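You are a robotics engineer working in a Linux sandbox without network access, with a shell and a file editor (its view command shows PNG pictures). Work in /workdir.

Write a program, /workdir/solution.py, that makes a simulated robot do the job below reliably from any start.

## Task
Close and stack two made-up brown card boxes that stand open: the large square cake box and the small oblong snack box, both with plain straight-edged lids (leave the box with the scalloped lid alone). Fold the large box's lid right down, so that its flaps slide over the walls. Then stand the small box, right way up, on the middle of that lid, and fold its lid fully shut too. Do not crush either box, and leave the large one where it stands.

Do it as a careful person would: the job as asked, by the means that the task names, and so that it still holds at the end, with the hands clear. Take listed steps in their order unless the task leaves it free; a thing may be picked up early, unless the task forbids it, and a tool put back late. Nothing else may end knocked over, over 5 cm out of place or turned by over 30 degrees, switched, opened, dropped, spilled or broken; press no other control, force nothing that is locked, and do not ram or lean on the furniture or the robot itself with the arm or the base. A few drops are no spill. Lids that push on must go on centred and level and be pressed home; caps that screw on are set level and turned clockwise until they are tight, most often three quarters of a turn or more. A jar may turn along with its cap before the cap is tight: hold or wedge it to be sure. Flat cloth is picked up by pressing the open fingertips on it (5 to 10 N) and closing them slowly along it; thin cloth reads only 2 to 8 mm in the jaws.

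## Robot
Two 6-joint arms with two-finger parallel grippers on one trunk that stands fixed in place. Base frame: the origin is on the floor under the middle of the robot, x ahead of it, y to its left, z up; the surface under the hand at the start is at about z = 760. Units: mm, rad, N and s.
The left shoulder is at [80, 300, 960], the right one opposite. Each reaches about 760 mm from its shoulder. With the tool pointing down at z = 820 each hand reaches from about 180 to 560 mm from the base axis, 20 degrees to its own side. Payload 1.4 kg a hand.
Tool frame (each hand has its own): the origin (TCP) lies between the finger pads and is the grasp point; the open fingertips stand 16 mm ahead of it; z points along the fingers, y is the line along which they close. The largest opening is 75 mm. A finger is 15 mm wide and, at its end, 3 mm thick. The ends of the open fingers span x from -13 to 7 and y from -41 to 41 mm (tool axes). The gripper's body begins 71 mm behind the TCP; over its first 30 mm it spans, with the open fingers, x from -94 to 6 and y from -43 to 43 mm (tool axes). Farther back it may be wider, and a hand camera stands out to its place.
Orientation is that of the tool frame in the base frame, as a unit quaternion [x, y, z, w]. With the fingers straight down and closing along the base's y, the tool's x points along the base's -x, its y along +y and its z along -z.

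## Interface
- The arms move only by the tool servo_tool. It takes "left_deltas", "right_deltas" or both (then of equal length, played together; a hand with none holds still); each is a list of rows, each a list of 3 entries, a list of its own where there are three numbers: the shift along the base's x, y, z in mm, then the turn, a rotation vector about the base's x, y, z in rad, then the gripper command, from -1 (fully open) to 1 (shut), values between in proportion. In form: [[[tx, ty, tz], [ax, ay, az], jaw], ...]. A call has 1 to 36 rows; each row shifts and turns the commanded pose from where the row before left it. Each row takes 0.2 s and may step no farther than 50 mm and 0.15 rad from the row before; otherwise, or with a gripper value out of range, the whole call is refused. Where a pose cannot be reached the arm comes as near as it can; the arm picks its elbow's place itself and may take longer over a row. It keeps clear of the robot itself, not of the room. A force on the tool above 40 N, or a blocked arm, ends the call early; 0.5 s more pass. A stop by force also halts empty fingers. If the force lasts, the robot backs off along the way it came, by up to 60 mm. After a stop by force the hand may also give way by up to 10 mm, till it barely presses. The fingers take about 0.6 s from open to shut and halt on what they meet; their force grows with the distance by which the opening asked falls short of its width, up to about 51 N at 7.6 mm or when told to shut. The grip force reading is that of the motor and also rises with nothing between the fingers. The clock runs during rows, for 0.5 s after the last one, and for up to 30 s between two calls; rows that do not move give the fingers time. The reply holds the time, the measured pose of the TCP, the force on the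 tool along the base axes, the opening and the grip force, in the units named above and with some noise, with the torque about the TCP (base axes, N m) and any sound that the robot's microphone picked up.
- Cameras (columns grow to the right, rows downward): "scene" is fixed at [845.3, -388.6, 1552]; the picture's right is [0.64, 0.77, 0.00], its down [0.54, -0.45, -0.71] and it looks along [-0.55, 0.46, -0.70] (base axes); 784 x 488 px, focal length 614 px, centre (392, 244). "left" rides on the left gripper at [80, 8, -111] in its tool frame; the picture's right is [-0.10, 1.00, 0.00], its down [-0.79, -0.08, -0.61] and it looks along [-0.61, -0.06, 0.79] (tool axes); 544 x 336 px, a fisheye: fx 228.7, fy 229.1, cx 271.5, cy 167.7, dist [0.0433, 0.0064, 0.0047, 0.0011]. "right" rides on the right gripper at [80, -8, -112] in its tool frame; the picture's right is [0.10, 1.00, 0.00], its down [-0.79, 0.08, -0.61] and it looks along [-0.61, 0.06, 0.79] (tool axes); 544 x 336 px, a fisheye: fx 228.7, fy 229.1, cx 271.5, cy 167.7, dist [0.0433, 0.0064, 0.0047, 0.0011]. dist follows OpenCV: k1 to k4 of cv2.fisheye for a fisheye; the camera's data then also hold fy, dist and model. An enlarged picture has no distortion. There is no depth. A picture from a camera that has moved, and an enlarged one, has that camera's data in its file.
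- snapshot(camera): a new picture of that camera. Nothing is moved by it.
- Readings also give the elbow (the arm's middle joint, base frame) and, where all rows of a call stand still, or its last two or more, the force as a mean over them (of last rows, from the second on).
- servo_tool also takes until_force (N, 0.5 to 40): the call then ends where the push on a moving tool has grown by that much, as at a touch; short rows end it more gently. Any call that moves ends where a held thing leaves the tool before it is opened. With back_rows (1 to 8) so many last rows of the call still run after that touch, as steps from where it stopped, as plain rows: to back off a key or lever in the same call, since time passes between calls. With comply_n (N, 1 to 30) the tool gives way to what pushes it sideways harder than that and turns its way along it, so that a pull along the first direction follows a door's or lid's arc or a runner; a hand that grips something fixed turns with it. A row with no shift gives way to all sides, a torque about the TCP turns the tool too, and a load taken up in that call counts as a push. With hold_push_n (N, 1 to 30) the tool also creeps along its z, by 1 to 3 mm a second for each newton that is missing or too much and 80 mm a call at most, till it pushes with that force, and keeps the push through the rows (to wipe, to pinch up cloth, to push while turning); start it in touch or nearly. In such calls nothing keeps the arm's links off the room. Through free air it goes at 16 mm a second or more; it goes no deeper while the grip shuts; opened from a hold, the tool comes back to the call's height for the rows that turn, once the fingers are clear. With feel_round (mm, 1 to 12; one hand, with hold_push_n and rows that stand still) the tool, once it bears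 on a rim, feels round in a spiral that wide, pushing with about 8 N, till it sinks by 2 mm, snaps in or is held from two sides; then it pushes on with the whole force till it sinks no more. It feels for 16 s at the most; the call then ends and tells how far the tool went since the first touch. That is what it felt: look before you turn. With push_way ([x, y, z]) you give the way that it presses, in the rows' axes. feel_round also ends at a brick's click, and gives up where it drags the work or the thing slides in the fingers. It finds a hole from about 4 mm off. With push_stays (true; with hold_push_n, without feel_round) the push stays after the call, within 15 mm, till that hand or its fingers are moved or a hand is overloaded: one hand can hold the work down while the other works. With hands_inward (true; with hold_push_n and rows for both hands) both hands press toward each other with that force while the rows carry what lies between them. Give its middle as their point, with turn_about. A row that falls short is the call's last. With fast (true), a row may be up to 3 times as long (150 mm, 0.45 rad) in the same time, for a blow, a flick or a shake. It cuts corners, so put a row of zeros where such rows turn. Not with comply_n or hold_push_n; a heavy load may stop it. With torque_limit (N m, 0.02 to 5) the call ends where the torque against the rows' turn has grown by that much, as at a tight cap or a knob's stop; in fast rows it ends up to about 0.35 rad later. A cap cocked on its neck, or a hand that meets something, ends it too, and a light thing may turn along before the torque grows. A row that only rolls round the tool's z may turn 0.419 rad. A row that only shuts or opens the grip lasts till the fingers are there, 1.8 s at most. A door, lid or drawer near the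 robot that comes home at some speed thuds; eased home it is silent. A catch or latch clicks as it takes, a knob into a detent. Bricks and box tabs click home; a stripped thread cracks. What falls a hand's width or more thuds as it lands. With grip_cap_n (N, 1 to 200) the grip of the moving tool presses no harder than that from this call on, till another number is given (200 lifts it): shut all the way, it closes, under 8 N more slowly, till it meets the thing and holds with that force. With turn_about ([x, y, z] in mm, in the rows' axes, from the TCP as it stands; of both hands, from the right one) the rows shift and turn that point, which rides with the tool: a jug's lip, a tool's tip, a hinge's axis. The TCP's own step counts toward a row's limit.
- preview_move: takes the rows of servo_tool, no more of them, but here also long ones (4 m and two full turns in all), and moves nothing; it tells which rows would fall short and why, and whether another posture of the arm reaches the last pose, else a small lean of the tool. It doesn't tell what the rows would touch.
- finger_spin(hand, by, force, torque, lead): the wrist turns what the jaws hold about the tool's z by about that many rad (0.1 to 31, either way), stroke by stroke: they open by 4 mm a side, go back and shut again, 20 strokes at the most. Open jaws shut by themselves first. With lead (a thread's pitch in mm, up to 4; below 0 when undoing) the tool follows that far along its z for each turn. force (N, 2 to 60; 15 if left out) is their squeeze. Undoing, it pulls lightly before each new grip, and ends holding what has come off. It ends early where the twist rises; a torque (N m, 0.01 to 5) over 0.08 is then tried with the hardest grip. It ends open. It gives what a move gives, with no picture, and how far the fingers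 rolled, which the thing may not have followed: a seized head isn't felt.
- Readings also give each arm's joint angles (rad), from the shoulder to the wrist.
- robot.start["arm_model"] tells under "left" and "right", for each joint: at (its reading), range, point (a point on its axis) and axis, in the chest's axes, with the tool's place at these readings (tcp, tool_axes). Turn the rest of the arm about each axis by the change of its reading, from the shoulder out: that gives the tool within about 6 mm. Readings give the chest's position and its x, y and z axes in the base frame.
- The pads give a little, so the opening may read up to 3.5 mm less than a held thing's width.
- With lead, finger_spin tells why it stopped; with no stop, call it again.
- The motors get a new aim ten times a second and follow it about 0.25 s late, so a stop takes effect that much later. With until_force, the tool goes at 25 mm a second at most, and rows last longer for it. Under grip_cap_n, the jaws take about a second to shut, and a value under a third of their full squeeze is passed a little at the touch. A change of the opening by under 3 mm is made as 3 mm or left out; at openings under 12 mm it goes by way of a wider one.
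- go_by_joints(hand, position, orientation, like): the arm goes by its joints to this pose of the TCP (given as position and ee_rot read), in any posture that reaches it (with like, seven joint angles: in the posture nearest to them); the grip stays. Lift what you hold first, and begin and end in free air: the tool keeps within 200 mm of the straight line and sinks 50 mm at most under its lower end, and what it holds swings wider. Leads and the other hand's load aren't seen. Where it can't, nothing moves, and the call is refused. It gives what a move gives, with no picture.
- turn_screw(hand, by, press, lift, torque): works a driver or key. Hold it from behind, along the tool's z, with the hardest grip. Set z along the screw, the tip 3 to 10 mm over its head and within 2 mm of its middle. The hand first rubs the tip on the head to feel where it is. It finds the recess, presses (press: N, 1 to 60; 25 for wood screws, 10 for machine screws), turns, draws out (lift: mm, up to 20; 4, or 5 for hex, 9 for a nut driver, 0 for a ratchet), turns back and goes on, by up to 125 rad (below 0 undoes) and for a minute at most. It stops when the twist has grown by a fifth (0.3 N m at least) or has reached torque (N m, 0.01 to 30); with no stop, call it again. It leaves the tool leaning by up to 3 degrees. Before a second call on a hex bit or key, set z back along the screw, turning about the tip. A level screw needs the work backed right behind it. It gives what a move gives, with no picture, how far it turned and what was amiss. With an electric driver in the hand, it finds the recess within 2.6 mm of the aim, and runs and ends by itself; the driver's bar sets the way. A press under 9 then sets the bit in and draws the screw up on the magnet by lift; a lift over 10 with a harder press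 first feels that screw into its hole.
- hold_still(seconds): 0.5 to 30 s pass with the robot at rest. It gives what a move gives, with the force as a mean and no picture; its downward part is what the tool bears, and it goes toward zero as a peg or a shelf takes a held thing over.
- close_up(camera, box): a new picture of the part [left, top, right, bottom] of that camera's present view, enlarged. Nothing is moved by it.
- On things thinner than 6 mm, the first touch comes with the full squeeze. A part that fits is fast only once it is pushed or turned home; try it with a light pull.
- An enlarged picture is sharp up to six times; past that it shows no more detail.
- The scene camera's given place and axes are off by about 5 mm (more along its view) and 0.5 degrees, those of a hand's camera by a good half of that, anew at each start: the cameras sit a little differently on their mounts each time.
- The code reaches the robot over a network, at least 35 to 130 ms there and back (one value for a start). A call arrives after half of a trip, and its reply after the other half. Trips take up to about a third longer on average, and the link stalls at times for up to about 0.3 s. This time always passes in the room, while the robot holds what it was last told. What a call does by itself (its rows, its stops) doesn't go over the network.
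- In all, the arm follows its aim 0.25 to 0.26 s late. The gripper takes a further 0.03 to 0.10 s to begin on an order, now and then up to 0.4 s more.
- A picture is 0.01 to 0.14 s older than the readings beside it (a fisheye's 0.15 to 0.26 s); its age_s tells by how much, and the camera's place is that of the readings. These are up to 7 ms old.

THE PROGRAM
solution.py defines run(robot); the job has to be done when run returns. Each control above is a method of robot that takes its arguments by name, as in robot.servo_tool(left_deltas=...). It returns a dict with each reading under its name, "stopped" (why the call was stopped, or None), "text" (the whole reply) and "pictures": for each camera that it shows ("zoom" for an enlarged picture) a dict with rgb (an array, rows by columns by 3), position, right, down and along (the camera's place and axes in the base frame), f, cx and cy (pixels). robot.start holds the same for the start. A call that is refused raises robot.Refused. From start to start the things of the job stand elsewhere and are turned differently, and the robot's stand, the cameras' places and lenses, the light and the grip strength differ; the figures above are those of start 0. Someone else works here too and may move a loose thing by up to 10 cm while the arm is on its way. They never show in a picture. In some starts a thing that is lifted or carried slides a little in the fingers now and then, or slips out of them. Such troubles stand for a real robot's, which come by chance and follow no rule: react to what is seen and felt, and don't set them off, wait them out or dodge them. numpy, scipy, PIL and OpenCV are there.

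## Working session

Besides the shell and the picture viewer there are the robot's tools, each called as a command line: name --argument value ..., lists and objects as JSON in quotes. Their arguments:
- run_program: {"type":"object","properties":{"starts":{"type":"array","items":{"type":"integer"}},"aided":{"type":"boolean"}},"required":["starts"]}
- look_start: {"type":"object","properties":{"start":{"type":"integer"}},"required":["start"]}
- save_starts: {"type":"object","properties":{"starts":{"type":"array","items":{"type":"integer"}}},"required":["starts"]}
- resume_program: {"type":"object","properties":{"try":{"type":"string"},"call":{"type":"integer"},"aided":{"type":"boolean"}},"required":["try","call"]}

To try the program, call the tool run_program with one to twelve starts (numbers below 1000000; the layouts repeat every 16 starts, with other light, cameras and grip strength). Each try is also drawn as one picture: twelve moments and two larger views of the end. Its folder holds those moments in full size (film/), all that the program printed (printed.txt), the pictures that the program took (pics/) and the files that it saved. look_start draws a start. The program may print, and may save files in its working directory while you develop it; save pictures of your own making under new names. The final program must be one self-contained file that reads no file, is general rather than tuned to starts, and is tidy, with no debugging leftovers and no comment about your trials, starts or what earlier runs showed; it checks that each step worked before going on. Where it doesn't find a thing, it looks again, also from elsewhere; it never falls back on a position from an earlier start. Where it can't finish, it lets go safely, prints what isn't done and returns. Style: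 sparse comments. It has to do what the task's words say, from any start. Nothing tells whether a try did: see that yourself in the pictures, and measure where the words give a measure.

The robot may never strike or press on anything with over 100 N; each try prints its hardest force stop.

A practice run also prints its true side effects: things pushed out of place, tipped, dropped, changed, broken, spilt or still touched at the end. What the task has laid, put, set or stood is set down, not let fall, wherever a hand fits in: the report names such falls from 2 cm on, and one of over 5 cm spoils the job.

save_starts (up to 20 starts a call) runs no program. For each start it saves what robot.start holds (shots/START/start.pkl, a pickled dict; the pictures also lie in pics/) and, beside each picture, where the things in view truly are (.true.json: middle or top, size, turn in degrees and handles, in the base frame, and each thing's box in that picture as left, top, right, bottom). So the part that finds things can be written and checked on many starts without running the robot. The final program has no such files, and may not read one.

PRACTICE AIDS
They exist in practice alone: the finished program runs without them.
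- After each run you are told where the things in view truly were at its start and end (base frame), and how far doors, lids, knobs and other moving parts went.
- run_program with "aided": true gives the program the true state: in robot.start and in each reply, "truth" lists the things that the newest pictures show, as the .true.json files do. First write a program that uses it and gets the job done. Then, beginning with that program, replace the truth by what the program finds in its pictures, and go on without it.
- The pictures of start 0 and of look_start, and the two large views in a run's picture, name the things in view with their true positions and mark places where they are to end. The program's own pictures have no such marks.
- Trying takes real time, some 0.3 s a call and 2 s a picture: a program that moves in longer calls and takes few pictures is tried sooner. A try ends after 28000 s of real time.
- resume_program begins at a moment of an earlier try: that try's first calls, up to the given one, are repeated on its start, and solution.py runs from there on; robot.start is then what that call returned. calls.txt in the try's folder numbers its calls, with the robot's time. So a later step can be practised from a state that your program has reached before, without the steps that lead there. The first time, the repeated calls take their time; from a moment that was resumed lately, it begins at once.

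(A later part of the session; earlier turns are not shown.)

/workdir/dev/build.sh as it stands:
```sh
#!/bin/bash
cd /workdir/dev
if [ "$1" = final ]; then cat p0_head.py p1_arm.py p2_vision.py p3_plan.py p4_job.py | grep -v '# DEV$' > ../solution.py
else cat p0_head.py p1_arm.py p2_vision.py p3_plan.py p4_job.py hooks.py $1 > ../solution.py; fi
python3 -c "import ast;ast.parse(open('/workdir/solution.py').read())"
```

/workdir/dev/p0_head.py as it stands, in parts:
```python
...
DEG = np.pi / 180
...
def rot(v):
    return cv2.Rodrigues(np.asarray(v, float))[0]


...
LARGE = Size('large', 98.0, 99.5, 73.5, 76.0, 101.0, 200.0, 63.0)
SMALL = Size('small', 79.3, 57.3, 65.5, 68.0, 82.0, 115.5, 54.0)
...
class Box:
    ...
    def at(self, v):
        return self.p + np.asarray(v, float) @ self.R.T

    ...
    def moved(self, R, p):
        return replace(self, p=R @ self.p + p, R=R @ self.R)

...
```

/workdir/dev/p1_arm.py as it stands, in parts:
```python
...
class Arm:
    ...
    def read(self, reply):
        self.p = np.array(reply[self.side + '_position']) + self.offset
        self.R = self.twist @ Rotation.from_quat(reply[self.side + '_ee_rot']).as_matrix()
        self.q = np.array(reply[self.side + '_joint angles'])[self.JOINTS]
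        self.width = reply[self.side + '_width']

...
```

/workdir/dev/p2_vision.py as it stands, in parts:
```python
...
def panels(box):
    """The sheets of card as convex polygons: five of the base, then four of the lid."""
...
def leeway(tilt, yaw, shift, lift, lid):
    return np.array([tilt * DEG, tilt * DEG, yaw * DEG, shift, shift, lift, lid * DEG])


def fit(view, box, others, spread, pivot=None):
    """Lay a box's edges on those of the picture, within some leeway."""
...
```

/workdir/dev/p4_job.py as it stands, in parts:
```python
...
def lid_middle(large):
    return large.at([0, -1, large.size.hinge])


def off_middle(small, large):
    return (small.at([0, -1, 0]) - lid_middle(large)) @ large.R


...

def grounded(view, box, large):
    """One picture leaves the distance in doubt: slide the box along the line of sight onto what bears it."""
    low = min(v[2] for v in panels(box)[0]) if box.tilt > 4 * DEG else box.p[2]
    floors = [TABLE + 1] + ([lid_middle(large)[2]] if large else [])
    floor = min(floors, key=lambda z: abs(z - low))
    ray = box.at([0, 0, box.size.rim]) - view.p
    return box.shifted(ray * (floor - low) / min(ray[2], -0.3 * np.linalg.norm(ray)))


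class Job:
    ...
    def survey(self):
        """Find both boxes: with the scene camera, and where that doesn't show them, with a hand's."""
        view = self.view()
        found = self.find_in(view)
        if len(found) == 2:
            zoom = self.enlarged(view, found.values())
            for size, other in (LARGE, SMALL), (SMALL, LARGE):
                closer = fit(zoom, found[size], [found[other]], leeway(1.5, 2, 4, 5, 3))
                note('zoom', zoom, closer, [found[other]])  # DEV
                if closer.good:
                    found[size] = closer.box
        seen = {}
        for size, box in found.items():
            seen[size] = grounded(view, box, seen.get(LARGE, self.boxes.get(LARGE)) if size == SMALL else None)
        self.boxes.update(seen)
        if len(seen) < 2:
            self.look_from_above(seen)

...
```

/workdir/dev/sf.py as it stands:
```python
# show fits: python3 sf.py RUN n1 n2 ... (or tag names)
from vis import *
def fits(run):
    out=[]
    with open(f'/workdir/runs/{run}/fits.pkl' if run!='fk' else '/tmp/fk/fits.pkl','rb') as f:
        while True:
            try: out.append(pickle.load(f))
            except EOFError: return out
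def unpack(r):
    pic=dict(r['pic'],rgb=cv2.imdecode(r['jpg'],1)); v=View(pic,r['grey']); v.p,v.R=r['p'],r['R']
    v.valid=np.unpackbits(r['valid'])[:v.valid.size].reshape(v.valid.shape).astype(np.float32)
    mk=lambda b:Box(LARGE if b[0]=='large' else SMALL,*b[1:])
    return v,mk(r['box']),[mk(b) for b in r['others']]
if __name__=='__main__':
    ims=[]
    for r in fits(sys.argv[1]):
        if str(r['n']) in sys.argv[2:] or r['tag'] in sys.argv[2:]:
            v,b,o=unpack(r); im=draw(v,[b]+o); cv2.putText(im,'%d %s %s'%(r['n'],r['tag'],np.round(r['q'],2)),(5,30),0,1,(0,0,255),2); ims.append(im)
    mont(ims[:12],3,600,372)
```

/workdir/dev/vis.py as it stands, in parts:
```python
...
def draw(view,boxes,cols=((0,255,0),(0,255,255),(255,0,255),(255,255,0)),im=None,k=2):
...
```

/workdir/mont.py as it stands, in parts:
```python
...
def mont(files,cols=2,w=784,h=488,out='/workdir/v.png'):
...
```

run_program --starts '[56,57,58,59,60,61]' --aided false

```text
start 56: the program ran to its end; ended at 149 s after 89 calls; force stops 0; side effects: none; picture: runs/016_start56/film.png
truly, at the start (base frame, mm): second large cake box lid middle [567.0, -156.0, 920.0], turned to 34.4 degrees (shut 90.0, open -30.0); small snack box middle [550.0, 40.0, 760.0], turned 0.0 degrees; top of the cake box stack top [567.0, -154.0, 920.0], turned 0.0 degrees; second small snack box lid middle [550.0, 84.0, 884.0], turned to 14.0 degrees (shut 90.0, open -30.0); second large cake box left front flap middle [474.0, -263.0, 799.0], turned to 89.7 degrees (shut 0.0, open 90.0); second large cake box left lid flap middle [468.0, -228.0, 972.0], turned to 89.3 degrees (shut 0.0, open 90.0); second large cake box left skirt middle [467.0, -182.0, 901.0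], turned to 89.3 degrees (shut 0.0, open 90.0); second large cake box left wall middle [472.0, -200.0, 797.0], turned to 89.3 degrees (shut 0.0, open 90.0); second large cake box left back flap middle [474.0, -128.0, 796.0], turned to 89.7 degrees (shut 0.0, open 90.0); second small snack box left skirt middle [468.0, 57.0, 878.0], turned to 89.3 degrees (shut 0.0, open 90.0); second small snack box left back flap middle [473.0, 72.0, 792.0], turned to 89.6 degrees (shut 0.0, open 90.0); second small snack box left lid flap middle [470.0, 49.0, 920.0], turned to 89.3 degrees (shut 0.0, open 90.0); second small snack box back wall middle [550.0, 97.0, 794.0], turned to 89.3 degrees (shut 0.0, open 90.0); second large cake box front wall middle [569.0, -299.0, 799.0], turned to 89.3 degrees (shut 0.0, open 90.0); second large cake box front skirt middle [566.0, -237.0, 986.0], turned to 89.3 degrees (shut 0.0, open 90.0); second small snack box left wall middle [471.0, 40.0, 793.0], turned to 89.3 degrees (shut 0.0, open 90.0)
truly, at the end (base frame, mm): second large cake box lid middle [570.0, -203.0, 837.0], turned to 89.8 degrees (shut 90.0, open -30.0); small snack box middle [573.0, -203.0, 838.0], turned 1.0 degrees; top of the cake box stack top [570.0, -202.0, 838.0], turned 0.0 degrees; second small snack box lid middle [573.0, -206.0, 904.0], turned to 90.1 degrees (shut 90.0, open -30.0); second small snack box left lid flap middle [493.0, -249.0, 877.0], turned to 89.3 degrees (shut 0.0, open 90.0); second large cake box left lid flap middle [472.0, -287.0, 804.0], turned to 89.3 degrees (shut 0.0, open 90.0); second small snack box left front flap middle [496.0, -235.0, 871.0], turned to 89.6 degrees (shut 0.0, open 90.0); second small snack box left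 skirt middle [491.0, -207.0, 877.0], turned to 89.3 degrees (shut 0.0, open 90.0); second small snack box left wall middle [494.0, -205.0, 871.0], turned to 89.4 degrees (shut 0.0, open 90.0); second large cake box left skirt middle [470.0, -202.0, 805.0], turned to 89.3 degrees (shut 0.0, open 90.0); second small snack box front skirt middle [574.0, -263.0, 875.0], turned to 89.3 degrees (shut 0.0, open 90.0); second small snack box front wall middle [574.0, -261.0, 869.0], turned to 89.3 degrees (shut 0.0, open 90.0); second small snack box left back flap middle [495.0, -173.0, 870.0], turned to 89.6 degrees (shut 0.0, open 90.0); second large cake box left wall middle [473.0, -200.0, 799.0], turned to 89.5 degrees (shut 0.0, open 90.0); second large cake box front skirt middle [570.0, -302.0, 803.0], turned to 89.3 degrees (shut 0.0, open 90.0); second large cake box front wall middle [570.0, -299.0, 797.0], turned to 89.6 degrees (shut 0.0, open 90.0)
truly, parts that move: second large cake box lid turns from 90 (shut) to -30 (open) degrees: 34.4 at the start, 34.4 to 89.8 on the way, 89.8 at the end; second small snack box lid turns from 90 (shut) to -30 (open) degrees: 14 at the start, 14 to 90.1 on the way, 90.1 at the end; second large cake box left front flap turns from 0 (shut) to 90 (open) degrees: 89.7 at the start, 89.7 to 89.7 on the way, 89.7 at the end; second large cake box left lid flap turns from 0 (shut) to 90 (open) degrees: 89.3 at the start, 89.3 to 89.3 on the way, 89.3 at the end; second large cake box left skirt turns from 0 (shut) to 90 (open) degrees: 89.3 at the start, 89.3 to 89.3 on the way, 89.3 at the end; second large cake box left wall turns from 0 (shut) to 90 (open) degrees: 89.3 at the start, 89.3 to 89.5 on the way, 89.5 at the end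; second large cake box left back flap turns from 0 (shut) to 90 (open) degrees: 89.7 at the start, 89.7 to 89.7 on the way, 89.7 at the end; second small snack box left skirt turns from 0 (shut) to 90 (open) degrees: 89.3 at the start, 89.3 to 89.3 on the way, 89.3 at the end
state L [ 571 -194 761] -0 34.0 S [-21 238 -77] -0 13.8 t0 
fold large right [ 0.66 -0.38 -0.64]
  #6 locate small good=True 0.71 o0.73 sh191
  bias [-3 4 2] [-1.3 0.5 0.1]
  tip over lid 8 10
state L [ 574 -196 761] -0 91.0 S [-23 241 -77] -0 13.7 t0 
stack right 0 28 45 14 yaw -0
  bias [-6 1 -3] [-2.2 -0.5 -0.5]
  bias [-4 1 -2] [-2.2 -0.3 -0.5]
  grip at [ 6 -53 43]
  bias [-2 12 -1] [-2.8 2.5 -0.6]
  at [-61 40 31] 
  at [-36 15 23] 
  at [1 3 3] tilt 0.4
state L [ 573 -196 761] -0 91.0 S [-0 -1 -0] 1 15.3 t2 
fold small right [ 0.66 -0.38 -0.64]
  bias [-3 8 2] [-2.3 1.1 1 ]
!! 136.5 thud None
  tip over lid 8 8
state L [ 573 -196 761] -0 91.0 S [-2 -1 -0] 1 88.7 t4

start 57: the program ran to its end; ended at 136 s after 84 calls; force stops 0; side effects: none; picture: runs/016_start57/film.png
truly, at the start (base frame, mm): second large cake box lid middle [467.0, -6.0, 920.0], turned to 34.4 degrees (shut 90.0, open -30.0); small snack box middle [450.0, 190.0, 760.0], turned 0.0 degrees; top of the cake box stack top [467.0, -4.0, 920.0], turned 0.0 degrees; second small snack box lid middle [450.0, 234.0, 884.0], turned to 14.0 degrees (shut 90.0, open -30.0); second small snack box left skirt middle [368.0, 207.0, 878.0], turned to 89.3 degrees (shut 0.0, open 90.0); second small snack box left lid flap middle [370.0, 199.0, 920.0], turned to 89.3 degrees (shut 0.0, open 90.0); second small snack box back wall middle [450.0, 247.0, 794.0], turned to 89.3 degrees (shut 0.0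, open 90.0); second small snack box left back flap middle [373.0, 222.0, 792.0], turned to 89.6 degrees (shut 0.0, open 90.0); second small snack box front skirt middle [450.0, 194.0, 934.0], turned to 89.3 degrees (shut 0.0, open 90.0); second small snack box left wall middle [371.0, 190.0, 793.0], turned to 89.3 degrees (shut 0.0, open 90.0); second small snack box right skirt middle [532.0, 207.0, 878.0], turned to 89.3 degrees (shut 0.0, open 90.0); second small snack box left front flap middle [373.0, 160.0, 795.0], turned to 89.6 degrees (shut 0.0, open 90.0); second small snack box right lid flap middle [530.0, 199.0, 920.0], turned to 89.3 degrees (shut 0.0, open 90.0); second small snack box right back flap middle [527.0, 222.0, 792.0], turned to 89.6 degrees (shut 0.0, open 90.0); second large cake box front wall middle [469.0, -149.0, 799.0], turned to 89.3 degrees (shut 0.0, open 90.0); second small snack box right wall middle [529.0, 190.0, 793.0], turned to 89.3 degrees (shut 0.0, open 90.0)
truly, at the end (base frame, mm): second large cake box lid middle [471.0, -53.0, 837.0], turned to 89.8 degrees (shut 90.0, open -30.0); small snack box middle [473.0, -49.0, 838.0], turned 0.0 degrees; top of the cake box stack top [471.0, -52.0, 838.0], turned 0.0 degrees; second small snack box lid middle [473.0, -52.0, 905.0], turned to 90.1 degrees (shut 90.0, open -30.0); scalloped lunch box front wall middle [412.0, -641.0, 797.0], turned to 89.3 degrees (shut 0.0, open 90.0); scalloped lunch box right front flap middle [325.0, -678.0, 798.0], turned to 89.7 degrees (shut 0.0, open 90.0); second large cake box left lid flap middle [372.0, -138.0, 804.0], turned to 89.3 degrees (shut 0.0, open 90.0); second small snack box left lid flap middle [393.0, -94.0, 877.0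], turned to 89.3 degrees (shut 0.0, open 90.0); scalloped lunch box right wall middle [326.0, -733.0, 797.0], turned to 89.3 degrees (shut 0.0, open 90.0); second large cake box front skirt middle [471.0, -153.0, 803.0], turned to 89.3 degrees (shut 0.0, open 90.0); second small snack box left front flap middle [396.0, -79.0, 871.0], turned to 89.6 degrees (shut 0.0, open 90.0); second large cake box front wall middle [471.0, -150.0, 797.0], turned to 89.6 degrees (shut 0.0, open 90.0); second small snack box front skirt middle [473.0, -109.0, 875.0], turned to 89.3 degrees (shut 0.0, open 90.0); scalloped lunch box left front flap middle [501.0, -672.0, 798.0], turned to 89.7 degrees (shut 0.0, open 90.0); second small snack box front wall middle [473.0, -106.0, 870.0], turned to 89.3 degrees (shut 0.0, open 90.0); second small snack box left skirt middle [391.0, -51.0, 877.0], turned to 89.3 degrees (shut 0.0, open 90.0)
truly, parts that move: second large cake box lid turns from 90 (shut) to -30 (open) degrees: 34.4 at the start, 34.4 to 89.8 on the way, 89.8 at the end; second small snack box lid turns from 90 (shut) to -30 (open) degrees: 14 at the start, 14 to 90.1 on the way, 90.1 at the end; second small snack box left skirt turns from 0 (shut) to 90 (open) degrees: 89.3 at the start, 89.3 to 89.3 on the way, 89.3 at the end; second small snack box left lid flap turns from 0 (shut) to 90 (open) degrees: 89.3 at the start, 89.3 to 89.3 on the way, 89.3 at the end; second small snack box back wall turns from 0 (shut) to 90 (open) degrees: 89.3 at the start, 89.3 to 90.7 on the way, 90.7 at the end; second small snack box left back flap turns from 0 (shut) to 90 (open) degrees: 89.6 at the start, 89.6 to 89.6 on the way, 89.6 at the end; second small snack box front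 skirt turns from 0 (shut) to 90 (open) degrees: 89.3 at the start, 89.3 to 89.3 on the way, 89.3 at the end; second small snack box left wall turns from 0 (shut) to 90 (open) degrees: 89.3 at the start, 89.3 to 89.4 on the way, 89.4 at the end
state L [477 -39 761] -1 34.0 S [-19 239 -77] -1 13.5 t1 
fold large left [ 0.25 -0.43 -0.87]
  #7 sight large good=True 0.72 o0.75 sh776
  bias [-0 13 -4] [-2.4 1.2 2.3]
!! 34.7 thud None
  tip over lid 3 8
state L [478 -41 761] -1 90.4 S [-20 241 -83] -1 13.3 t1 
stack right 0 28 45 14 yaw -1
  bias [ 10 -4 -13] [-3.3 -0.5 -1.9]
  bias [ 10 -3 -13] [-3.1 -0 -1.6]
  grip at [ 7 -56 44]
  bias [ 5 -1 -10] [-2.1 1.3 -1.1]
  at [-70 33 37] 
  at [-32 15 21] 
  at [0 4 0] tilt 2.0
state L [479 -41 761] -1 89.9 S [ 1 8 -0] -1 15.2 t2 
fold small left [ 0.17 -0.62 -0.77]
  #27 sight small good=True 0.65 o0.70 sh705
  bias [ 3 11 0] [-1.4 2.7 1.2]
!! 123.6 thud None
  tip over lid 6 6
state L [479 -41 761] -1 90.0 S [7 4 5] -1 88.0 t4

start 58: the program ran to its end; ended at 142 s after 87 calls; force stops 0; side effects: none; picture: runs/016_start58/film.png
truly, at the start (base frame, mm): second large cake box lid middle [467.0, -56.0, 920.0], turned to 34.4 degrees (shut 90.0, open -30.0); small snack box middle [450.0, 140.0, 760.0], turned 0.0 degrees; top of the cake box stack top [467.0, -54.0, 920.0], turned 0.0 degrees; second small snack box lid middle [450.0, 184.0, 884.0], turned to 14.0 degrees (shut 90.0, open -30.0); second small snack box left skirt middle [368.0, 157.0, 878.0], turned to 89.3 degrees (shut 0.0, open 90.0); second small snack box back wall middle [450.0, 197.0, 794.0], turned to 89.3 degrees (shut 0.0, open 90.0); second large cake box front wall middle [469.0, -199.0, 799.0], turned to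 89.3 degrees (shut 0.0, open 90.0); second small snack box left lid flap middle [370.0, 149.0, 920.0], turned to 89.3 degrees (shut 0.0, open 90.0); second small snack box left back flap middle [373.0, 172.0, 792.0], turned to 89.6 degrees (shut 0.0, open 90.0); second large cake box left front flap middle [374.0, -163.0, 799.0], turned to 89.7 degrees (shut 0.0, open 90.0); second small snack box front skirt middle [450.0, 144.0, 934.0], turned to 89.3 degrees (shut 0.0, open 90.0); second small snack box left wall middle [371.0, 140.0, 793.0], turned to 89.3 degrees (shut 0.0, open 90.0); second small snack box right skirt middle [532.0, 157.0, 878.0], turned to 89.3 degrees (shut 0.0, open 90.0); second small snack box right lid flap middle [530.0, 149.0, 920.0], turned to 89.3 degrees (shut 0.0, open 90.0); second small snack box right back flap middle [527.0, 172.0, 792.0], turned to 89.6 degrees (shut 0.0, open 90.0); second large cake box front skirt middle [466.0, -137.0, 986.0], turned to 89.3 degrees (shut 0.0, open 90.0)
truly, at the end (base frame, mm): second large cake box lid middle [473.0, -105.0, 837.0], turned to 89.8 degrees (shut 90.0, open -30.0); small snack box middle [475.0, -101.0, 838.0], turned 0.0 degrees; second small snack box lid middle [475.0, -104.0, 905.0], turned to 90.1 degrees (shut 90.0, open -30.0); second large cake box left lid flap middle [374.0, -189.0, 804.0], turned to 89.3 degrees (shut 0.0, open 90.0); second small snack box left lid flap middle [395.0, -147.0, 877.0], turned to 89.3 degrees (shut 0.0, open 90.0); second small snack box front skirt middle [475.0, -161.0, 875.0], turned to 89.3 degrees (shut 0.0, open 90.0); second small snack box front wall middle [475.0, -159.0, 869.0], turned to 89.3 degrees (shut 0.0,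 open 90.0); second large cake box front skirt middle [473.0, -204.0, 803.0], turned to 89.3 degrees (shut 0.0, open 90.0); second large cake box front wall middle [473.0, -201.0, 797.0], turned to 89.6 degrees (shut 0.0, open 90.0); second small snack box left skirt middle [393.0, -104.0, 877.0], turned to 89.3 degrees (shut 0.0, open 90.0); second small snack box left wall middle [396.0, -102.0, 871.0], turned to 89.4 degrees (shut 0.0, open 90.0); scalloped lunch box front wall middle [412.0, -691.0, 797.0], turned to 89.3 degrees (shut 0.0, open 90.0); scalloped lunch box right front flap middle [325.0, -728.0, 798.0], turned to 89.7 degrees (shut 0.0, open 90.0); second large cake box left skirt middle [372.0, -104.0, 805.0], turned to 89.3 degrees (shut 0.0, open 90.0); second large cake box left wall middle [375.0, -102.0, 799.0], turned to 89.5 degrees (shut 0.0, open 90.0); second small snack box left back flap middle [397.0, -71.0, 870.0], turned to 89.6 degrees (shut 0.0, open 90.0)
truly, parts that move: second large cake box lid turns from 90 (shut) to -30 (open) degrees: 34.4 at the start, 34.4 to 89.8 on the way, 89.8 at the end; second small snack box lid turns from 90 (shut) to -30 (open) degrees: 14 at the start, 14 to 90.1 on the way, 90.1 at the end; second small snack box left skirt turns from 0 (shut) to 90 (open) degrees: 89.3 at the start, 89.3 to 89.3 on the way, 89.3 at the end; second small snack box back wall turns from 0 (shut) to 90 (open) degrees: 89.3 at the start, 89.3 to 90.7 on the way, 90.7 at the end; second large cake box front wall turns from 0 (shut) to 90 (open) degrees: 89.3 at the start, 89.3 to 89.6 on the way, 89.6 at the end; second small snack box left lid flap turns from 0 (shut) to 90 (open) degrees: 89.3 at the start, 89.3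 to 89.3 on the way, 89.3 at the end; second small snack box left back flap turns from 0 (shut) to 90 (open) degrees: 89.6 at the start, 89.6 to 89.6 on the way, 89.6 at the end; second large cake box left front flap turns from 0 (shut) to 90 (open) degrees: 89.7 at the start, 89.7 to 89.7 on the way, 89.7 at the end
state L [ 470 -106 761] -0 33.7 S [-19 239 -76] -0 13.2 t0 
fold large left [ 0.32 -0.56 -0.77]
  bias [ 5  1 -12] [2.8 2.9 1.9]
!! 36.2 thud None
  tip over lid 6 9
state L [ 474 -109 761] -1 89.7 S [-24 242 -83] -1 13.2 t0 
stack right 0 28 45 14 yaw -1
  bias [ 9 -13 -14] [-2.7 1.7 0.7]
  bias [ 12 -14 -14] [-2.9 2  0.8]
  grip at [ 5 -59 39]
  bias [ 3 -9 -11] [-0.8 1.8 1.1]
  at [-70 38 39] 
  at [-32 14 22] 
  at [-0 4 2] tilt 2.2
state L [ 475 -109 761] -1 89.0 S [ 1 7 -0] -0 15.0 t2 
fold small left [ 0.17 -0.62 -0.77]
  #27 sight small good=True 0.60 o0.60 sh890
  bias [ 7 -3 -12] [4.5 4.4 0.5]
!! 128.2 thud None
  tip over lid 7 8
  #31 zoom small good=True 0.72 o0.87 sh937
state L [ 475 -109 761] -0 88.9 S [5 5 5] -0 90.0 t4

start 59: the program ran to its end; ended at 143 s after 84 calls; force stops 0; side effects: none; picture: runs/016_start59/film.png
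truly, at the start (base frame, mm): second large cake box lid middle [417.0, -106.0, 920.0], turned to 34.4 degrees (shut 90.0, open -30.0); small snack box middle [400.0, 90.0, 760.0], turned 0.0 degrees; top of the cake box stack top [417.0, -104.0, 920.0], turned 0.0 degrees; second small snack box lid middle [400.0, 134.0, 884.0], turned to 14.0 degrees (shut 90.0, open -30.0); second large cake box front wall middle [419.0, -249.0, 799.0], turned to 89.3 degrees (shut 0.0, open 90.0); second large cake box left front flap middle [324.0, -213.0, 799.0], turned to 89.7 degrees (shut 0.0, open 90.0); second large cake box front skirt middle [416.0, -187.0, 986.0], turned to 89.3 degrees (shut 0.0, open 90.0); second large cake box right front flap middle [515.0, -213.0, 802.0], turned to 89.7 degrees (shut 0.0, open 90.0); second small snack box back wall middle [400.0, 147.0, 794.0], turned to 89.3 degrees (shut 0.0, open 90.0); second large cake box left skirt middle [317.0, -132.0, 901.0], turned to 89.3 degrees (shut 0.0, open 90.0); second large cake box left wall middle [322.0, -150.0, 797.0], turned to 89.3 degrees (shut 0.0, open 90.0); second large cake box right lid flap middle [515.0, -178.0, 976.0], turned to 89.3 degrees (shut 0.0, open 90.0); large cake box middle [420.0, -150.0, 762.0], turned 0.0 degrees; second small snack box left skirt middle [318.0, 107.0, 878.0], turned to 89.3 degrees (shut 0.0, open 90.0); second small snack box right skirt middle [482.0, 107.0, 878.0], turned to 89.3 degrees (shut 0.0, open 90.0); second large cake box right skirt middle [518.0, -132.0, 905.0], turned to 89.3 degrees (shut 0.0, open 90.0)
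truly, at the end (base frame, mm): second large cake box lid middle [421.0, -153.0, 837.0], turned to 89.8 degrees (shut 90.0, open -30.0); small snack box middle [421.0, -160.0, 838.0], turned 0.0 degrees; second small snack box lid middle [421.0, -164.0, 904.0], turned to 90.1 degrees (shut 90.0, open -30.0); second small snack box left lid flap middle [341.0, -206.0, 877.0], turned to 89.3 degrees (shut 0.0, open 90.0); second small snack box front skirt middle [422.0, -221.0, 875.0], turned to 89.3 degrees (shut 0.0, open 90.0); second large cake box left lid flap middle [322.0, -237.0, 804.0], turned to 89.3 degrees (shut 0.0, open 90.0); second small snack box left front flap middle [344.0, -192.0, 871.0], turned to 89.6 degrees (shut 0.0, open 90.0); second small snack box front wall middle [422.0, -218.0, 869.0], turned to 89.3 degrees (shut 0.0, open 90.0); second large cake box front skirt middle [421.0, -252.0, 803.0], turned to 89.3 degrees (shut 0.0, open 90.0); second small snack box left skirt middle [339.0, -163.0, 877.0], turned to 89.3 degrees (shut 0.0, open 90.0); second large cake box front wall middle [421.0, -249.0, 797.0], turned to 89.6 degrees (shut 0.0, open 90.0); second small snack box left wall middle [343.0, -162.0, 871.0], turned to 89.4 degrees (shut 0.0, open 90.0); second small snack box right lid flap middle [502.0, -205.0, 877.0], turned to 89.3 degrees (shut 0.0, open 90.0); second small snack box left back flap middle [344.0, -130.0, 870.0], turned to 89.6 degrees (shut 0.0, open 90.0); sixth folded box blank right back flap middle [504.0, 561.0, 772.0], turned to -0.3 degrees (shut 0.0, open 90.0); second large cake box left skirt middle [320.0, -152.0, 805.0], turned to 89.3 degrees (shut 0.0, open 90.0)
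truly, parts that move: second large cake box lid turns from 90 (shut) to -30 (open) degrees: 34.4 at the start, 34.4 to 89.8 on the way, 89.8 at the end; second small snack box lid turns from 90 (shut) to -30 (open) degrees: 14 at the start, 14 to 90.1 on the way, 90.1 at the end; second large cake box front wall turns from 0 (shut) to 90 (open) degrees: 89.3 at the start, 89.3 to 89.6 on the way, 89.6 at the end; second large cake box left front flap turns from 0 (shut) to 90 (open) degrees: 89.7 at the start, 89.7 to 89.7 on the way, 89.7 at the end; second large cake box front skirt turns from 0 (shut) to 90 (open) degrees: 89.3 at the start, 89.3 to 89.3 on the way, 89.3 at the end; second large cake box right front flap turns from 0 (shut) to 90 (open) degrees: 89.7 at the start, 89.7 to 89.7 on the way, 89.7 at the end; second small snack box back wall turns from 0 (shut) to 90 (open) degrees: 89.3 at the start, 89.3 to 90.7 on the way, 90.7 at the end; second large cake box left skirt turns from 0 (shut) to 90 (open) degrees: 89.3 at the start, 89.3 to 89.3 on the way, 89.3 at the end
state L [ 425 -150 761] -0 33.5 S [-20 236 -77] -0 13.9 t1 
fold large left [ 0.17 -0.62 -0.77]
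  bias [-1 2 -3] [ 1.7 -0.5 1.1]
  tip over lid 5 8
state L [ 424 -152 761] -0 91.0 S [-19 239 -78] -0 13.9 t1 
stack right 0 28 45 14 yaw -0
  bias [-2 -4 -6] [-0.9 -0.9 -0.1]
  bias [-1 -4 -5] [-1 -0.5 0.3]
  grip at [ 6 -61 39]
  bias [-3 4 -4] [-1.4 -0.1 -0 ]
  at [-62 40 38] 
  at [-30 17 23] 
  at [-1 3 -0] tilt 1.2
state L [ 425 -152 761] -0 90.7 S [ 2 -2 -0] -0 14.4 t1 
fold small left [ 0.32 -0.56 -0.77]
  bias [ 2 2 -5] [ 1.5 -0.1 -1.1]
!! 129.2 thud None
  tip over lid 5 6
state L [ 425 -152 761] -0 90.9 S [ 3 -9 0] 0 90.8 t3

start 60: the program ran to its end; ended at 142 s after 87 calls; force stops 0; side effects: none; picture: runs/016_start60/film.png
truly, at the start (base frame, mm): second large cake box lid middle [517.0, -156.0, 920.0], turned to 34.4 degrees (shut 90.0, open -30.0); small snack box middle [500.0, 40.0, 760.0], turned 0.0 degrees; top of the cake box stack top [517.0, -154.0, 920.0], turned 0.0 degrees; second small snack box lid middle [500.0, 84.0, 884.0], turned to 14.0 degrees (shut 90.0, open -30.0); second large cake box left front flap middle [424.0, -263.0, 799.0], turned to 89.7 degrees (shut 0.0, open 90.0); second large cake box left lid flap middle [418.0, -228.0, 972.0], turned to 89.3 degrees (shut 0.0, open 90.0); second large cake box left skirt middle [417.0, -182.0, 901.0], turned to 89.3 degrees (shut 0.0, open 90.0); second large cake box left wall middle [422.0, -200.0, 797.0], turned to 89.3 degrees (shut 0.0, open 90.0); second large cake box left back flap middle [424.0, -128.0, 796.0], turned to 89.7 degrees (shut 0.0, open 90.0); second large cake box front wall middle [519.0, -299.0, 799.0], turned to 89.3 degrees (shut 0.0, open 90.0); second small snack box left skirt middle [418.0, 57.0, 878.0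], turned to 89.3 degrees (shut 0.0, open 90.0); second large cake box front skirt middle [516.0, -237.0, 986.0], turned to 89.3 degrees (shut 0.0, open 90.0); second small snack box back wall middle [500.0, 97.0, 794.0], turned to 89.3 degrees (shut 0.0, open 90.0); second small snack box left back flap middle [423.0, 72.0, 792.0], turned to 89.6 degrees (shut 0.0, open 90.0); second small snack box left lid flap middle [420.0, 49.0, 920.0], turned to 89.3 degrees (shut 0.0, open 90.0); large cake box middle [520.0, -200.0, 762.0], turned 0.0 degrees
truly, at the end (base frame, mm): second large cake box lid middle [521.0, -202.0, 837.0], turned to 89.8 degrees (shut 90.0, open -30.0); small snack box middle [526.0, -200.0, 838.0], turned 2.0 degrees; second small snack box lid middle [526.0, -203.0, 905.0], turned to 90.1 degrees (shut 90.0, open -30.0); second small snack box left lid flap middle [447.0, -247.0, 877.0], turned to 89.3 degrees (shut 0.0, open 90.0); second large cake box left lid flap middle [422.0, -287.0, 804.0], turned to 89.3 degrees (shut 0.0, open 90.0); second small snack box left front flap middle [449.0, -233.0, 871.0], turned to 89.6 degrees (shut 0.0, open 90.0); second small snack box left skirt middle [444.0, -205.0, 877.0], turned to 89.3 degrees (shut 0.0, open 90.0); second small snack box left wall middle [447.0, -203.0, 871.0], turned to 89.4 degrees (shut 0.0, open 90.0); second small snack box front skirt middle [528.0, -260.0, 875.0], turned to 89.3 degrees (shut 0.0, open 90.0); second small snack box front wall middle [527.0, -257.0, 869.0], turned to 89.3 degrees (shut 0.0, open 90.0); second large cake box front skirt middle [521.0, -302.0, 803.0], turned to 89.3 degrees (shut 0.0, open 90.0); second large cake box left skirt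 middle [420.0, -202.0, 805.0], turned to 89.3 degrees (shut 0.0, open 90.0); second small snack box left back flap middle [448.0, -171.0, 870.0], turned to 89.6 degrees (shut 0.0, open 90.0); second large cake box left wall middle [424.0, -200.0, 799.0], turned to 89.5 degrees (shut 0.0, open 90.0); first creased box blank right front flap middle [422.0, 713.0, 792.0], turned to 65.6 degrees (shut 0.0, open 90.0); second creased box blank right front flap middle [425.0, 716.0, 793.0], turned to 63.9 degrees (shut 0.0, open 90.0)
truly, parts that move: second large cake box lid turns from 90 (shut) to -30 (open) degrees: 34.4 at the start, 34.4 to 89.8 on the way, 89.8 at the end; second small snack box lid turns from 90 (shut) to -30 (open) degrees: 14 at the start, 14 to 90.1 on the way, 90.1 at the end; second large cake box left front flap turns from 0 (shut) to 90 (open) degrees: 89.7 at the start, 89.7 to 89.7 on the way, 89.7 at the end; second large cake box left lid flap turns from 0 (shut) to 90 (open) degrees: 89.3 at the start, 89.3 to 89.3 on the way, 89.3 at the end; second large cake box left skirt turns from 0 (shut) to 90 (open) degrees: 89.3 at the start, 89.3 to 89.3 on the way, 89.3 at the end; second large cake box left wall turns from 0 (shut) to 90 (open) degrees: 89.3 at the start, 89.3 to 89.5 on the way, 89.5 at the end; second large cake box left back flap turns from 0 (shut) to 90 (open) degrees: 89.7 at the start, 89.7 to 89.7 on the way, 89.7 at the end; second large cake box front wall turns from 0 (shut) to 90 (open) degrees: 89.3 at the start, 89.3 to 89.6 on the way, 89.6 at the end
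state L [ 510 -191 761] -0 33.6 S [-20 238 -78] -0 13.4 t0 
fold large right [ 0.56 -0.32 -0.77]
  bias [-13 15  9] [ 1.5 -3.2 0.3]
  tip over lid 4 7
state L [ 512 -192 761] -0 89.9 S [-21 240 -82] -0 13.3 t0 
stack right 0 28 45 14 yaw -0
  bias [-20 15 12] [ 1.8 -3.7 -0.2]
  bias [-18 17 11] [ 1.6 -3.5 0.1]
  grip at [ 8 -59 38]
  bias [-18 11 14] [ 1.6 -3.9 -0.3]
  at [-59 26 37] 
  at [-32 16 20] 
  at [4 4 2] tilt 2.3
state L [ 513 -192 761] 0 89.5 S [ 3 4 -0] 2 14.5 t2 
fold small right [ 0.56 -0.32 -0.77]
  bias [-14 20  4] [-0.3 -3.4 0.4]
!! 130.6 thud None
  tip over lid -2 9
state L [ 512 -192 761] 0 90.0 S [11 3 5] 2 89.0 t4

start 61: the program ran to its end; ended at 151 s after 90 calls; force stops 0; side effects: none; picture: runs/016_start61/film.png
truly, at the start (base frame, mm): second large cake box lid middle [517.0, -156.0, 920.0], turned to 34.4 degrees (shut 90.0, open -30.0); small snack box middle [500.0, 40.0, 760.0], turned 0.0 degrees; top of the cake box stack top [517.0, -154.0, 920.0], turned 0.0 degrees; second small snack box lid middle [500.0, 84.0, 884.0], turned to 14.0 degrees (shut 90.0, open -30.0); second large cake box left front flap middle [424.0, -263.0, 799.0], turned to 89.7 degrees (shut 0.0, open 90.0); second large cake box left lid flap middle [418.0, -228.0, 972.0], turned to 89.3 degrees (shut 0.0, open 90.0); second large cake box left skirt middle [417.0, -182.0, 901.0], turned to 89.3 degrees (shut 0.0, open 90.0); second large cake box left wall middle [422.0, -200.0, 797.0], turned to 89.3 degrees (shut 0.0, open 90.0); second large cake box left back flap middle [424.0, -128.0, 796.0], turned to 89.7 degrees (shut 0.0, open 90.0); second large cake box front wall middle [519.0, -299.0, 799.0], turned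 to 89.3 degrees (shut 0.0, open 90.0); second large cake box front skirt middle [516.0, -237.0, 986.0], turned to 89.3 degrees (shut 0.0, open 90.0); second small snack box left skirt middle [418.0, 57.0, 878.0], turned to 89.3 degrees (shut 0.0, open 90.0); second small snack box back wall middle [500.0, 97.0, 794.0], turned to 89.3 degrees (shut 0.0, open 90.0); second small snack box left back flap middle [423.0, 72.0, 792.0], turned to 89.6 degrees (shut 0.0, open 90.0); second small snack box left lid flap middle [420.0, 49.0, 920.0], turned to 89.3 degrees (shut 0.0, open 90.0); large cake box middle [520.0, -200.0, 762.0], turned 0.0 degrees
truly, at the end (base frame, mm): second large cake box lid middle [522.0, -203.0, 837.0], turned to 89.8 degrees (shut 90.0, open -30.0); small snack box middle [527.0, -199.0, 838.0], turned 1.0 degrees; second small snack box lid middle [527.0, -202.0, 905.0], turned to 90.1 degrees (shut 90.0, open -30.0); second small snack box left lid flap middle [447.0, -245.0, 877.0], turned to 89.3 degrees (shut 0.0, open 90.0); second large cake box left lid flap middle [424.0, -287.0, 804.0], turned to 89.3 degrees (shut 0.0, open 90.0); second small snack box left front flap middle [450.0, -230.0, 871.0], turned to 89.6 degrees (shut 0.0, open 90.0); second large cake box left front flap middle [426.0, -264.0, 799.0], turned to 89.7 degrees (shut 0.0, open 90.0); second small snack box left skirt middle [445.0, -202.0, 877.0], turned to 89.3 degrees (shut 0.0, open 90.0); second small snack box left wall middle [448.0, -200.0, 871.0], turned to 89.4 degrees (shut 0.0, open 90.0); second small snack box front skirt middle [528.0, -259.0, 875.0], turned to 89.3 degrees (shut 0.0, open 90.0); second small snack box front wall middle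 [527.0, -257.0, 870.0], turned to 89.3 degrees (shut 0.0, open 90.0); second large cake box left skirt middle [422.0, -202.0, 805.0], turned to 89.3 degrees (shut 0.0, open 90.0); second large cake box front skirt middle [522.0, -302.0, 803.0], turned to 89.3 degrees (shut 0.0, open 90.0); second large cake box left wall middle [425.0, -200.0, 799.0], turned to 89.5 degrees (shut 0.0, open 90.0); second small snack box left back flap middle [449.0, -169.0, 870.0], turned to 89.6 degrees (shut 0.0, open 90.0); second large cake box front wall middle [522.0, -299.0, 797.0], turned to 89.6 degrees (shut 0.0, open 90.0)
truly, parts that move: second large cake box lid turns from 90 (shut) to -30 (open) degrees: 34.4 at the start, 34.4 to 89.8 on the way, 89.8 at the end; second small snack box lid turns from 90 (shut) to -30 (open) degrees: 14 at the start, 14 to 90.1 on the way, 90.1 at the end; second large cake box left front flap turns from 0 (shut) to 90 (open) degrees: 89.7 at the start, 89.7 to 89.7 on the way, 89.7 at the end; second large cake box left lid flap turns from 0 (shut) to 90 (open) degrees: 89.3 at the start, 89.3 to 89.3 on the way, 89.3 at the end; second large cake box left skirt turns from 0 (shut) to 90 (open) degrees: 89.3 at the start, 89.3 to 89.3 on the way, 89.3 at the end; second large cake box left wall turns from 0 (shut) to 90 (open) degrees: 89.3 at the start, 89.3 to 89.5 on the way, 89.5 at the end; second large cake box left back flap turns from 0 (shut) to 90 (open) degrees: 89.7 at the start, 89.7 to 89.7 on the way, 89.7 at the end; second large cake box front wall turns from 0 (shut) to 90 (open) degrees: 89.3 at the start, 89.3 to 89.6 on the way, 89.6 at the end
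state L [ 518 -203 761] -0 33.8 S [-18 240 -75] 0 13.8 t1 
fold large right [ 0.56 -0.32 -0.77]
  bias [-4 -6 -7] [ 0  1.1 -3.7]
  tip over lid 4 9
state L [ 519 -207 761] 0 91.0 S [-18 244 -74] -0 14.6 t1 
stack right 0 28 45 14 yaw 0
  bias [ -5 -9 -10] [ 0.3 2.3 -3.8]
  bias [ -4 -11 -10] [ 0.1 2.8 -3.8]
  grip at [ 4 -58 41]
  bias [-10 -5 -11] [ 2  3.6 -2.9]
  at [-69 39 35] 
  at [-34 16 19] 
  at [2 3 0] tilt 1.0
state L [ 519 -206 761] 0 91.0 S [ 5 4 -0] 0 14.1 t1 
fold small right [ 0.66 -0.38 -0.64]
  bias [ -3 -6 -10] [ 0.7 1 -2.9]
  tip over lid 5 7
state L [ 521 -206 761] 0 90.9 S [ 4 0 -0] 1 91.0 t2
```

```bash
cd /workdir/dev && python3 - <<'EOF'
from sf import *
ims=[]
for run in ('016_start58','016_start60','016_start57'):
    F=fits(run)
    for r in [ [r for r in F if r['tag']=='sight'][-1], F[-1]]:
        v,b,o=unpack(r); im=draw(v,[b]+o); cv2.putText(im,'%d %s %s'%(r['n'],r['tag'],np.round(r['q'],2)),(5,30),0,1,(0,0,255),2); ims.append(im)
mont(ims,2,860,535)
EOF
```

```text
(no output)
```

View /workdir/v.png

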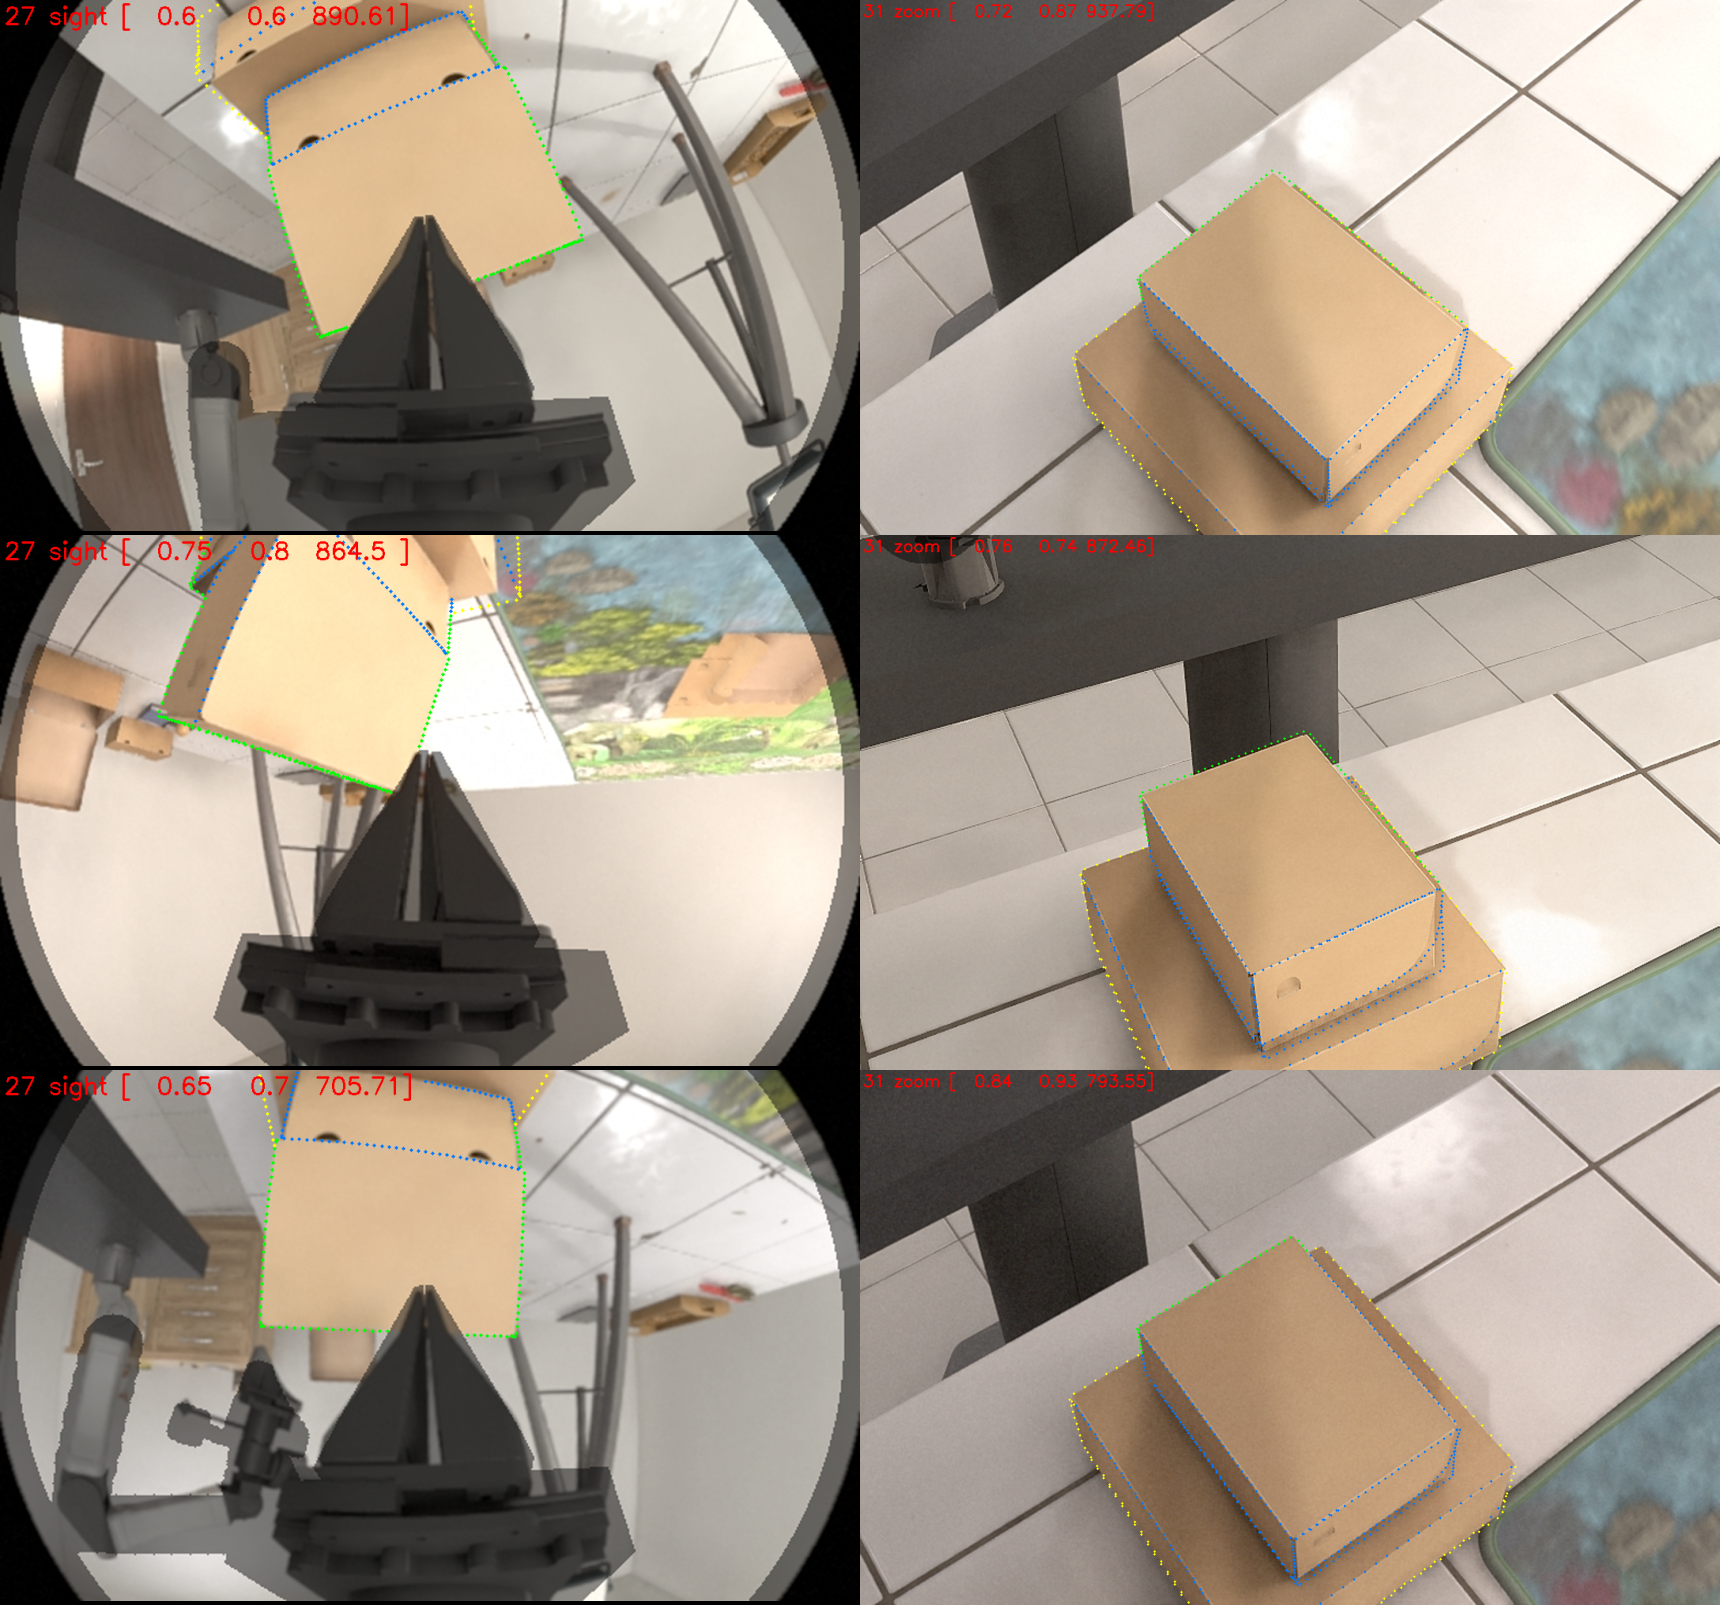

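```bash
cd /workdir/dev && python3 - <<'EOF'
p=open('p4_job.py').read()
p=p.replace('''def grounded(view, box, large):
    """One picture leaves the distance in doubt: slide the box along the line of sight onto what bears it."""
    low = min(v[2] for v in panels(box)[0]) if box.tilt > 4 * DEG else box.p[2]
''','''def levelled(box):
    """A box that looks nearly level stands on something flat."""
    turn, middle = rot(np.cross(box.R[:, 2], Z)), box.at([0, 0, box.size.rim])
    return box.moved(turn, middle - turn @ middle) if box.tilt < 6 * DEG else box


def grounded(view, box, large):
    """One picture leaves the distance in doubt: slide the box along the line of sight onto what bears it."""
    box = levelled(box)
    low = panels(box)[0][:, 2].min()
''')
p=p.replace("closer = fit(zoom, found[size], [found[other]], leeway(1.5, 2, 4, 5, 3))","closer = fit(zoom, levelled(found[size]), [found[other]], leeway(0.5, 2, 4, 5, 3))")
open('p4_job.py','w').write(p)
EOF
./build.sh; cat > t10.py <<'EOF'
from t8 import *
T={'016_start56':(3,-1),'016_start57':(2,3),'016_start58':(2,3),'016_start59':(0,-8),'016_start60':(5,2),'016_start61':(5,3),'015_start13':(7,-2),'015_start4':(2,-10),'015_start17':(3,-7)}
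for run,t in T.items():
    F=fits(run); z=[i for i,r in enumerate(F) if r['tag']=='zoom' and r['box'][0]=='small']; out=[]
    for i in z[-2:]:
        v=unpack(F[i-2])[0]; zoom=unpack(F[i])[0]
        job=Job.__new__(Job); job.view=lambda:v; job.enlarged=lambda *a:zoom
        L=grounded(v,unpack(F[i-1])[1],None); S=grounded(v,unpack(F[i])[1],L); 
        S=replace(S,p=lid_middle(L)+4*Y,R=np.eye(3),lid=90*DEG if S.lid>1 else 14*DEG)
        job.boxes={LARGE:replace(L,lid=90*DEG),SMALL:S}; job.survey(); L,S=job.boxes[LARGE],job.boxes[SMALL]
        out.append('%s L%.1f S%.1f'%(off_middle(S,L).round(),L.lid/DEG,S.lid/DEG))
    print(run,out,t)
EOF
timeout 500 python3 t10.py
```

```text
016_start56 ['[ 0. -3.  0.] L91.0 S16.1', '[ 2. -6.  0.] L91.0 S91.0'] (3, -1)
016_start57 ['[-0.  3.  0.] L89.0 S16.2', '[ 1. -0.  0.] L90.8 S91.0'] (2, 3)
016_start58 ['[1. 2. 0.] L90.4 S16.0', '[ 3. -1.  0.] L91.0 S91.0'] (2, 3)
016_start59 ['[ 0. -4.  0.] L90.6 S14.6', '[  1. -12.   0.] L90.6 S91.0'] (0, -8)
016_start60 ['[ 5. -1.  0.] L91.0 S15.9', '[ 6. -1.  0.] L91.0 S91.0'] (5, 2)
016_start61 ['[-18. 244. -76.] L91.0 S14.3', '[5. 3. 0.] L90.6 S14.9'] (5, 3)
015_start13 ['[ 6. -1.  0.] L90.2 S16.0', '[ 7. -3.  0.] L90.2 S91.0'] (7, -2)
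015_start4 ['[ 0. -5.  0.] L89.6 S15.3', '[  2. -12.   0.] L90.7 S91.0'] (2, -10)
015_start17 ['[ 3. -4.  0.] L90.1 S15.1', '[ 4. -8.  0.] L90.5 S91.0'] (3, -7)
```

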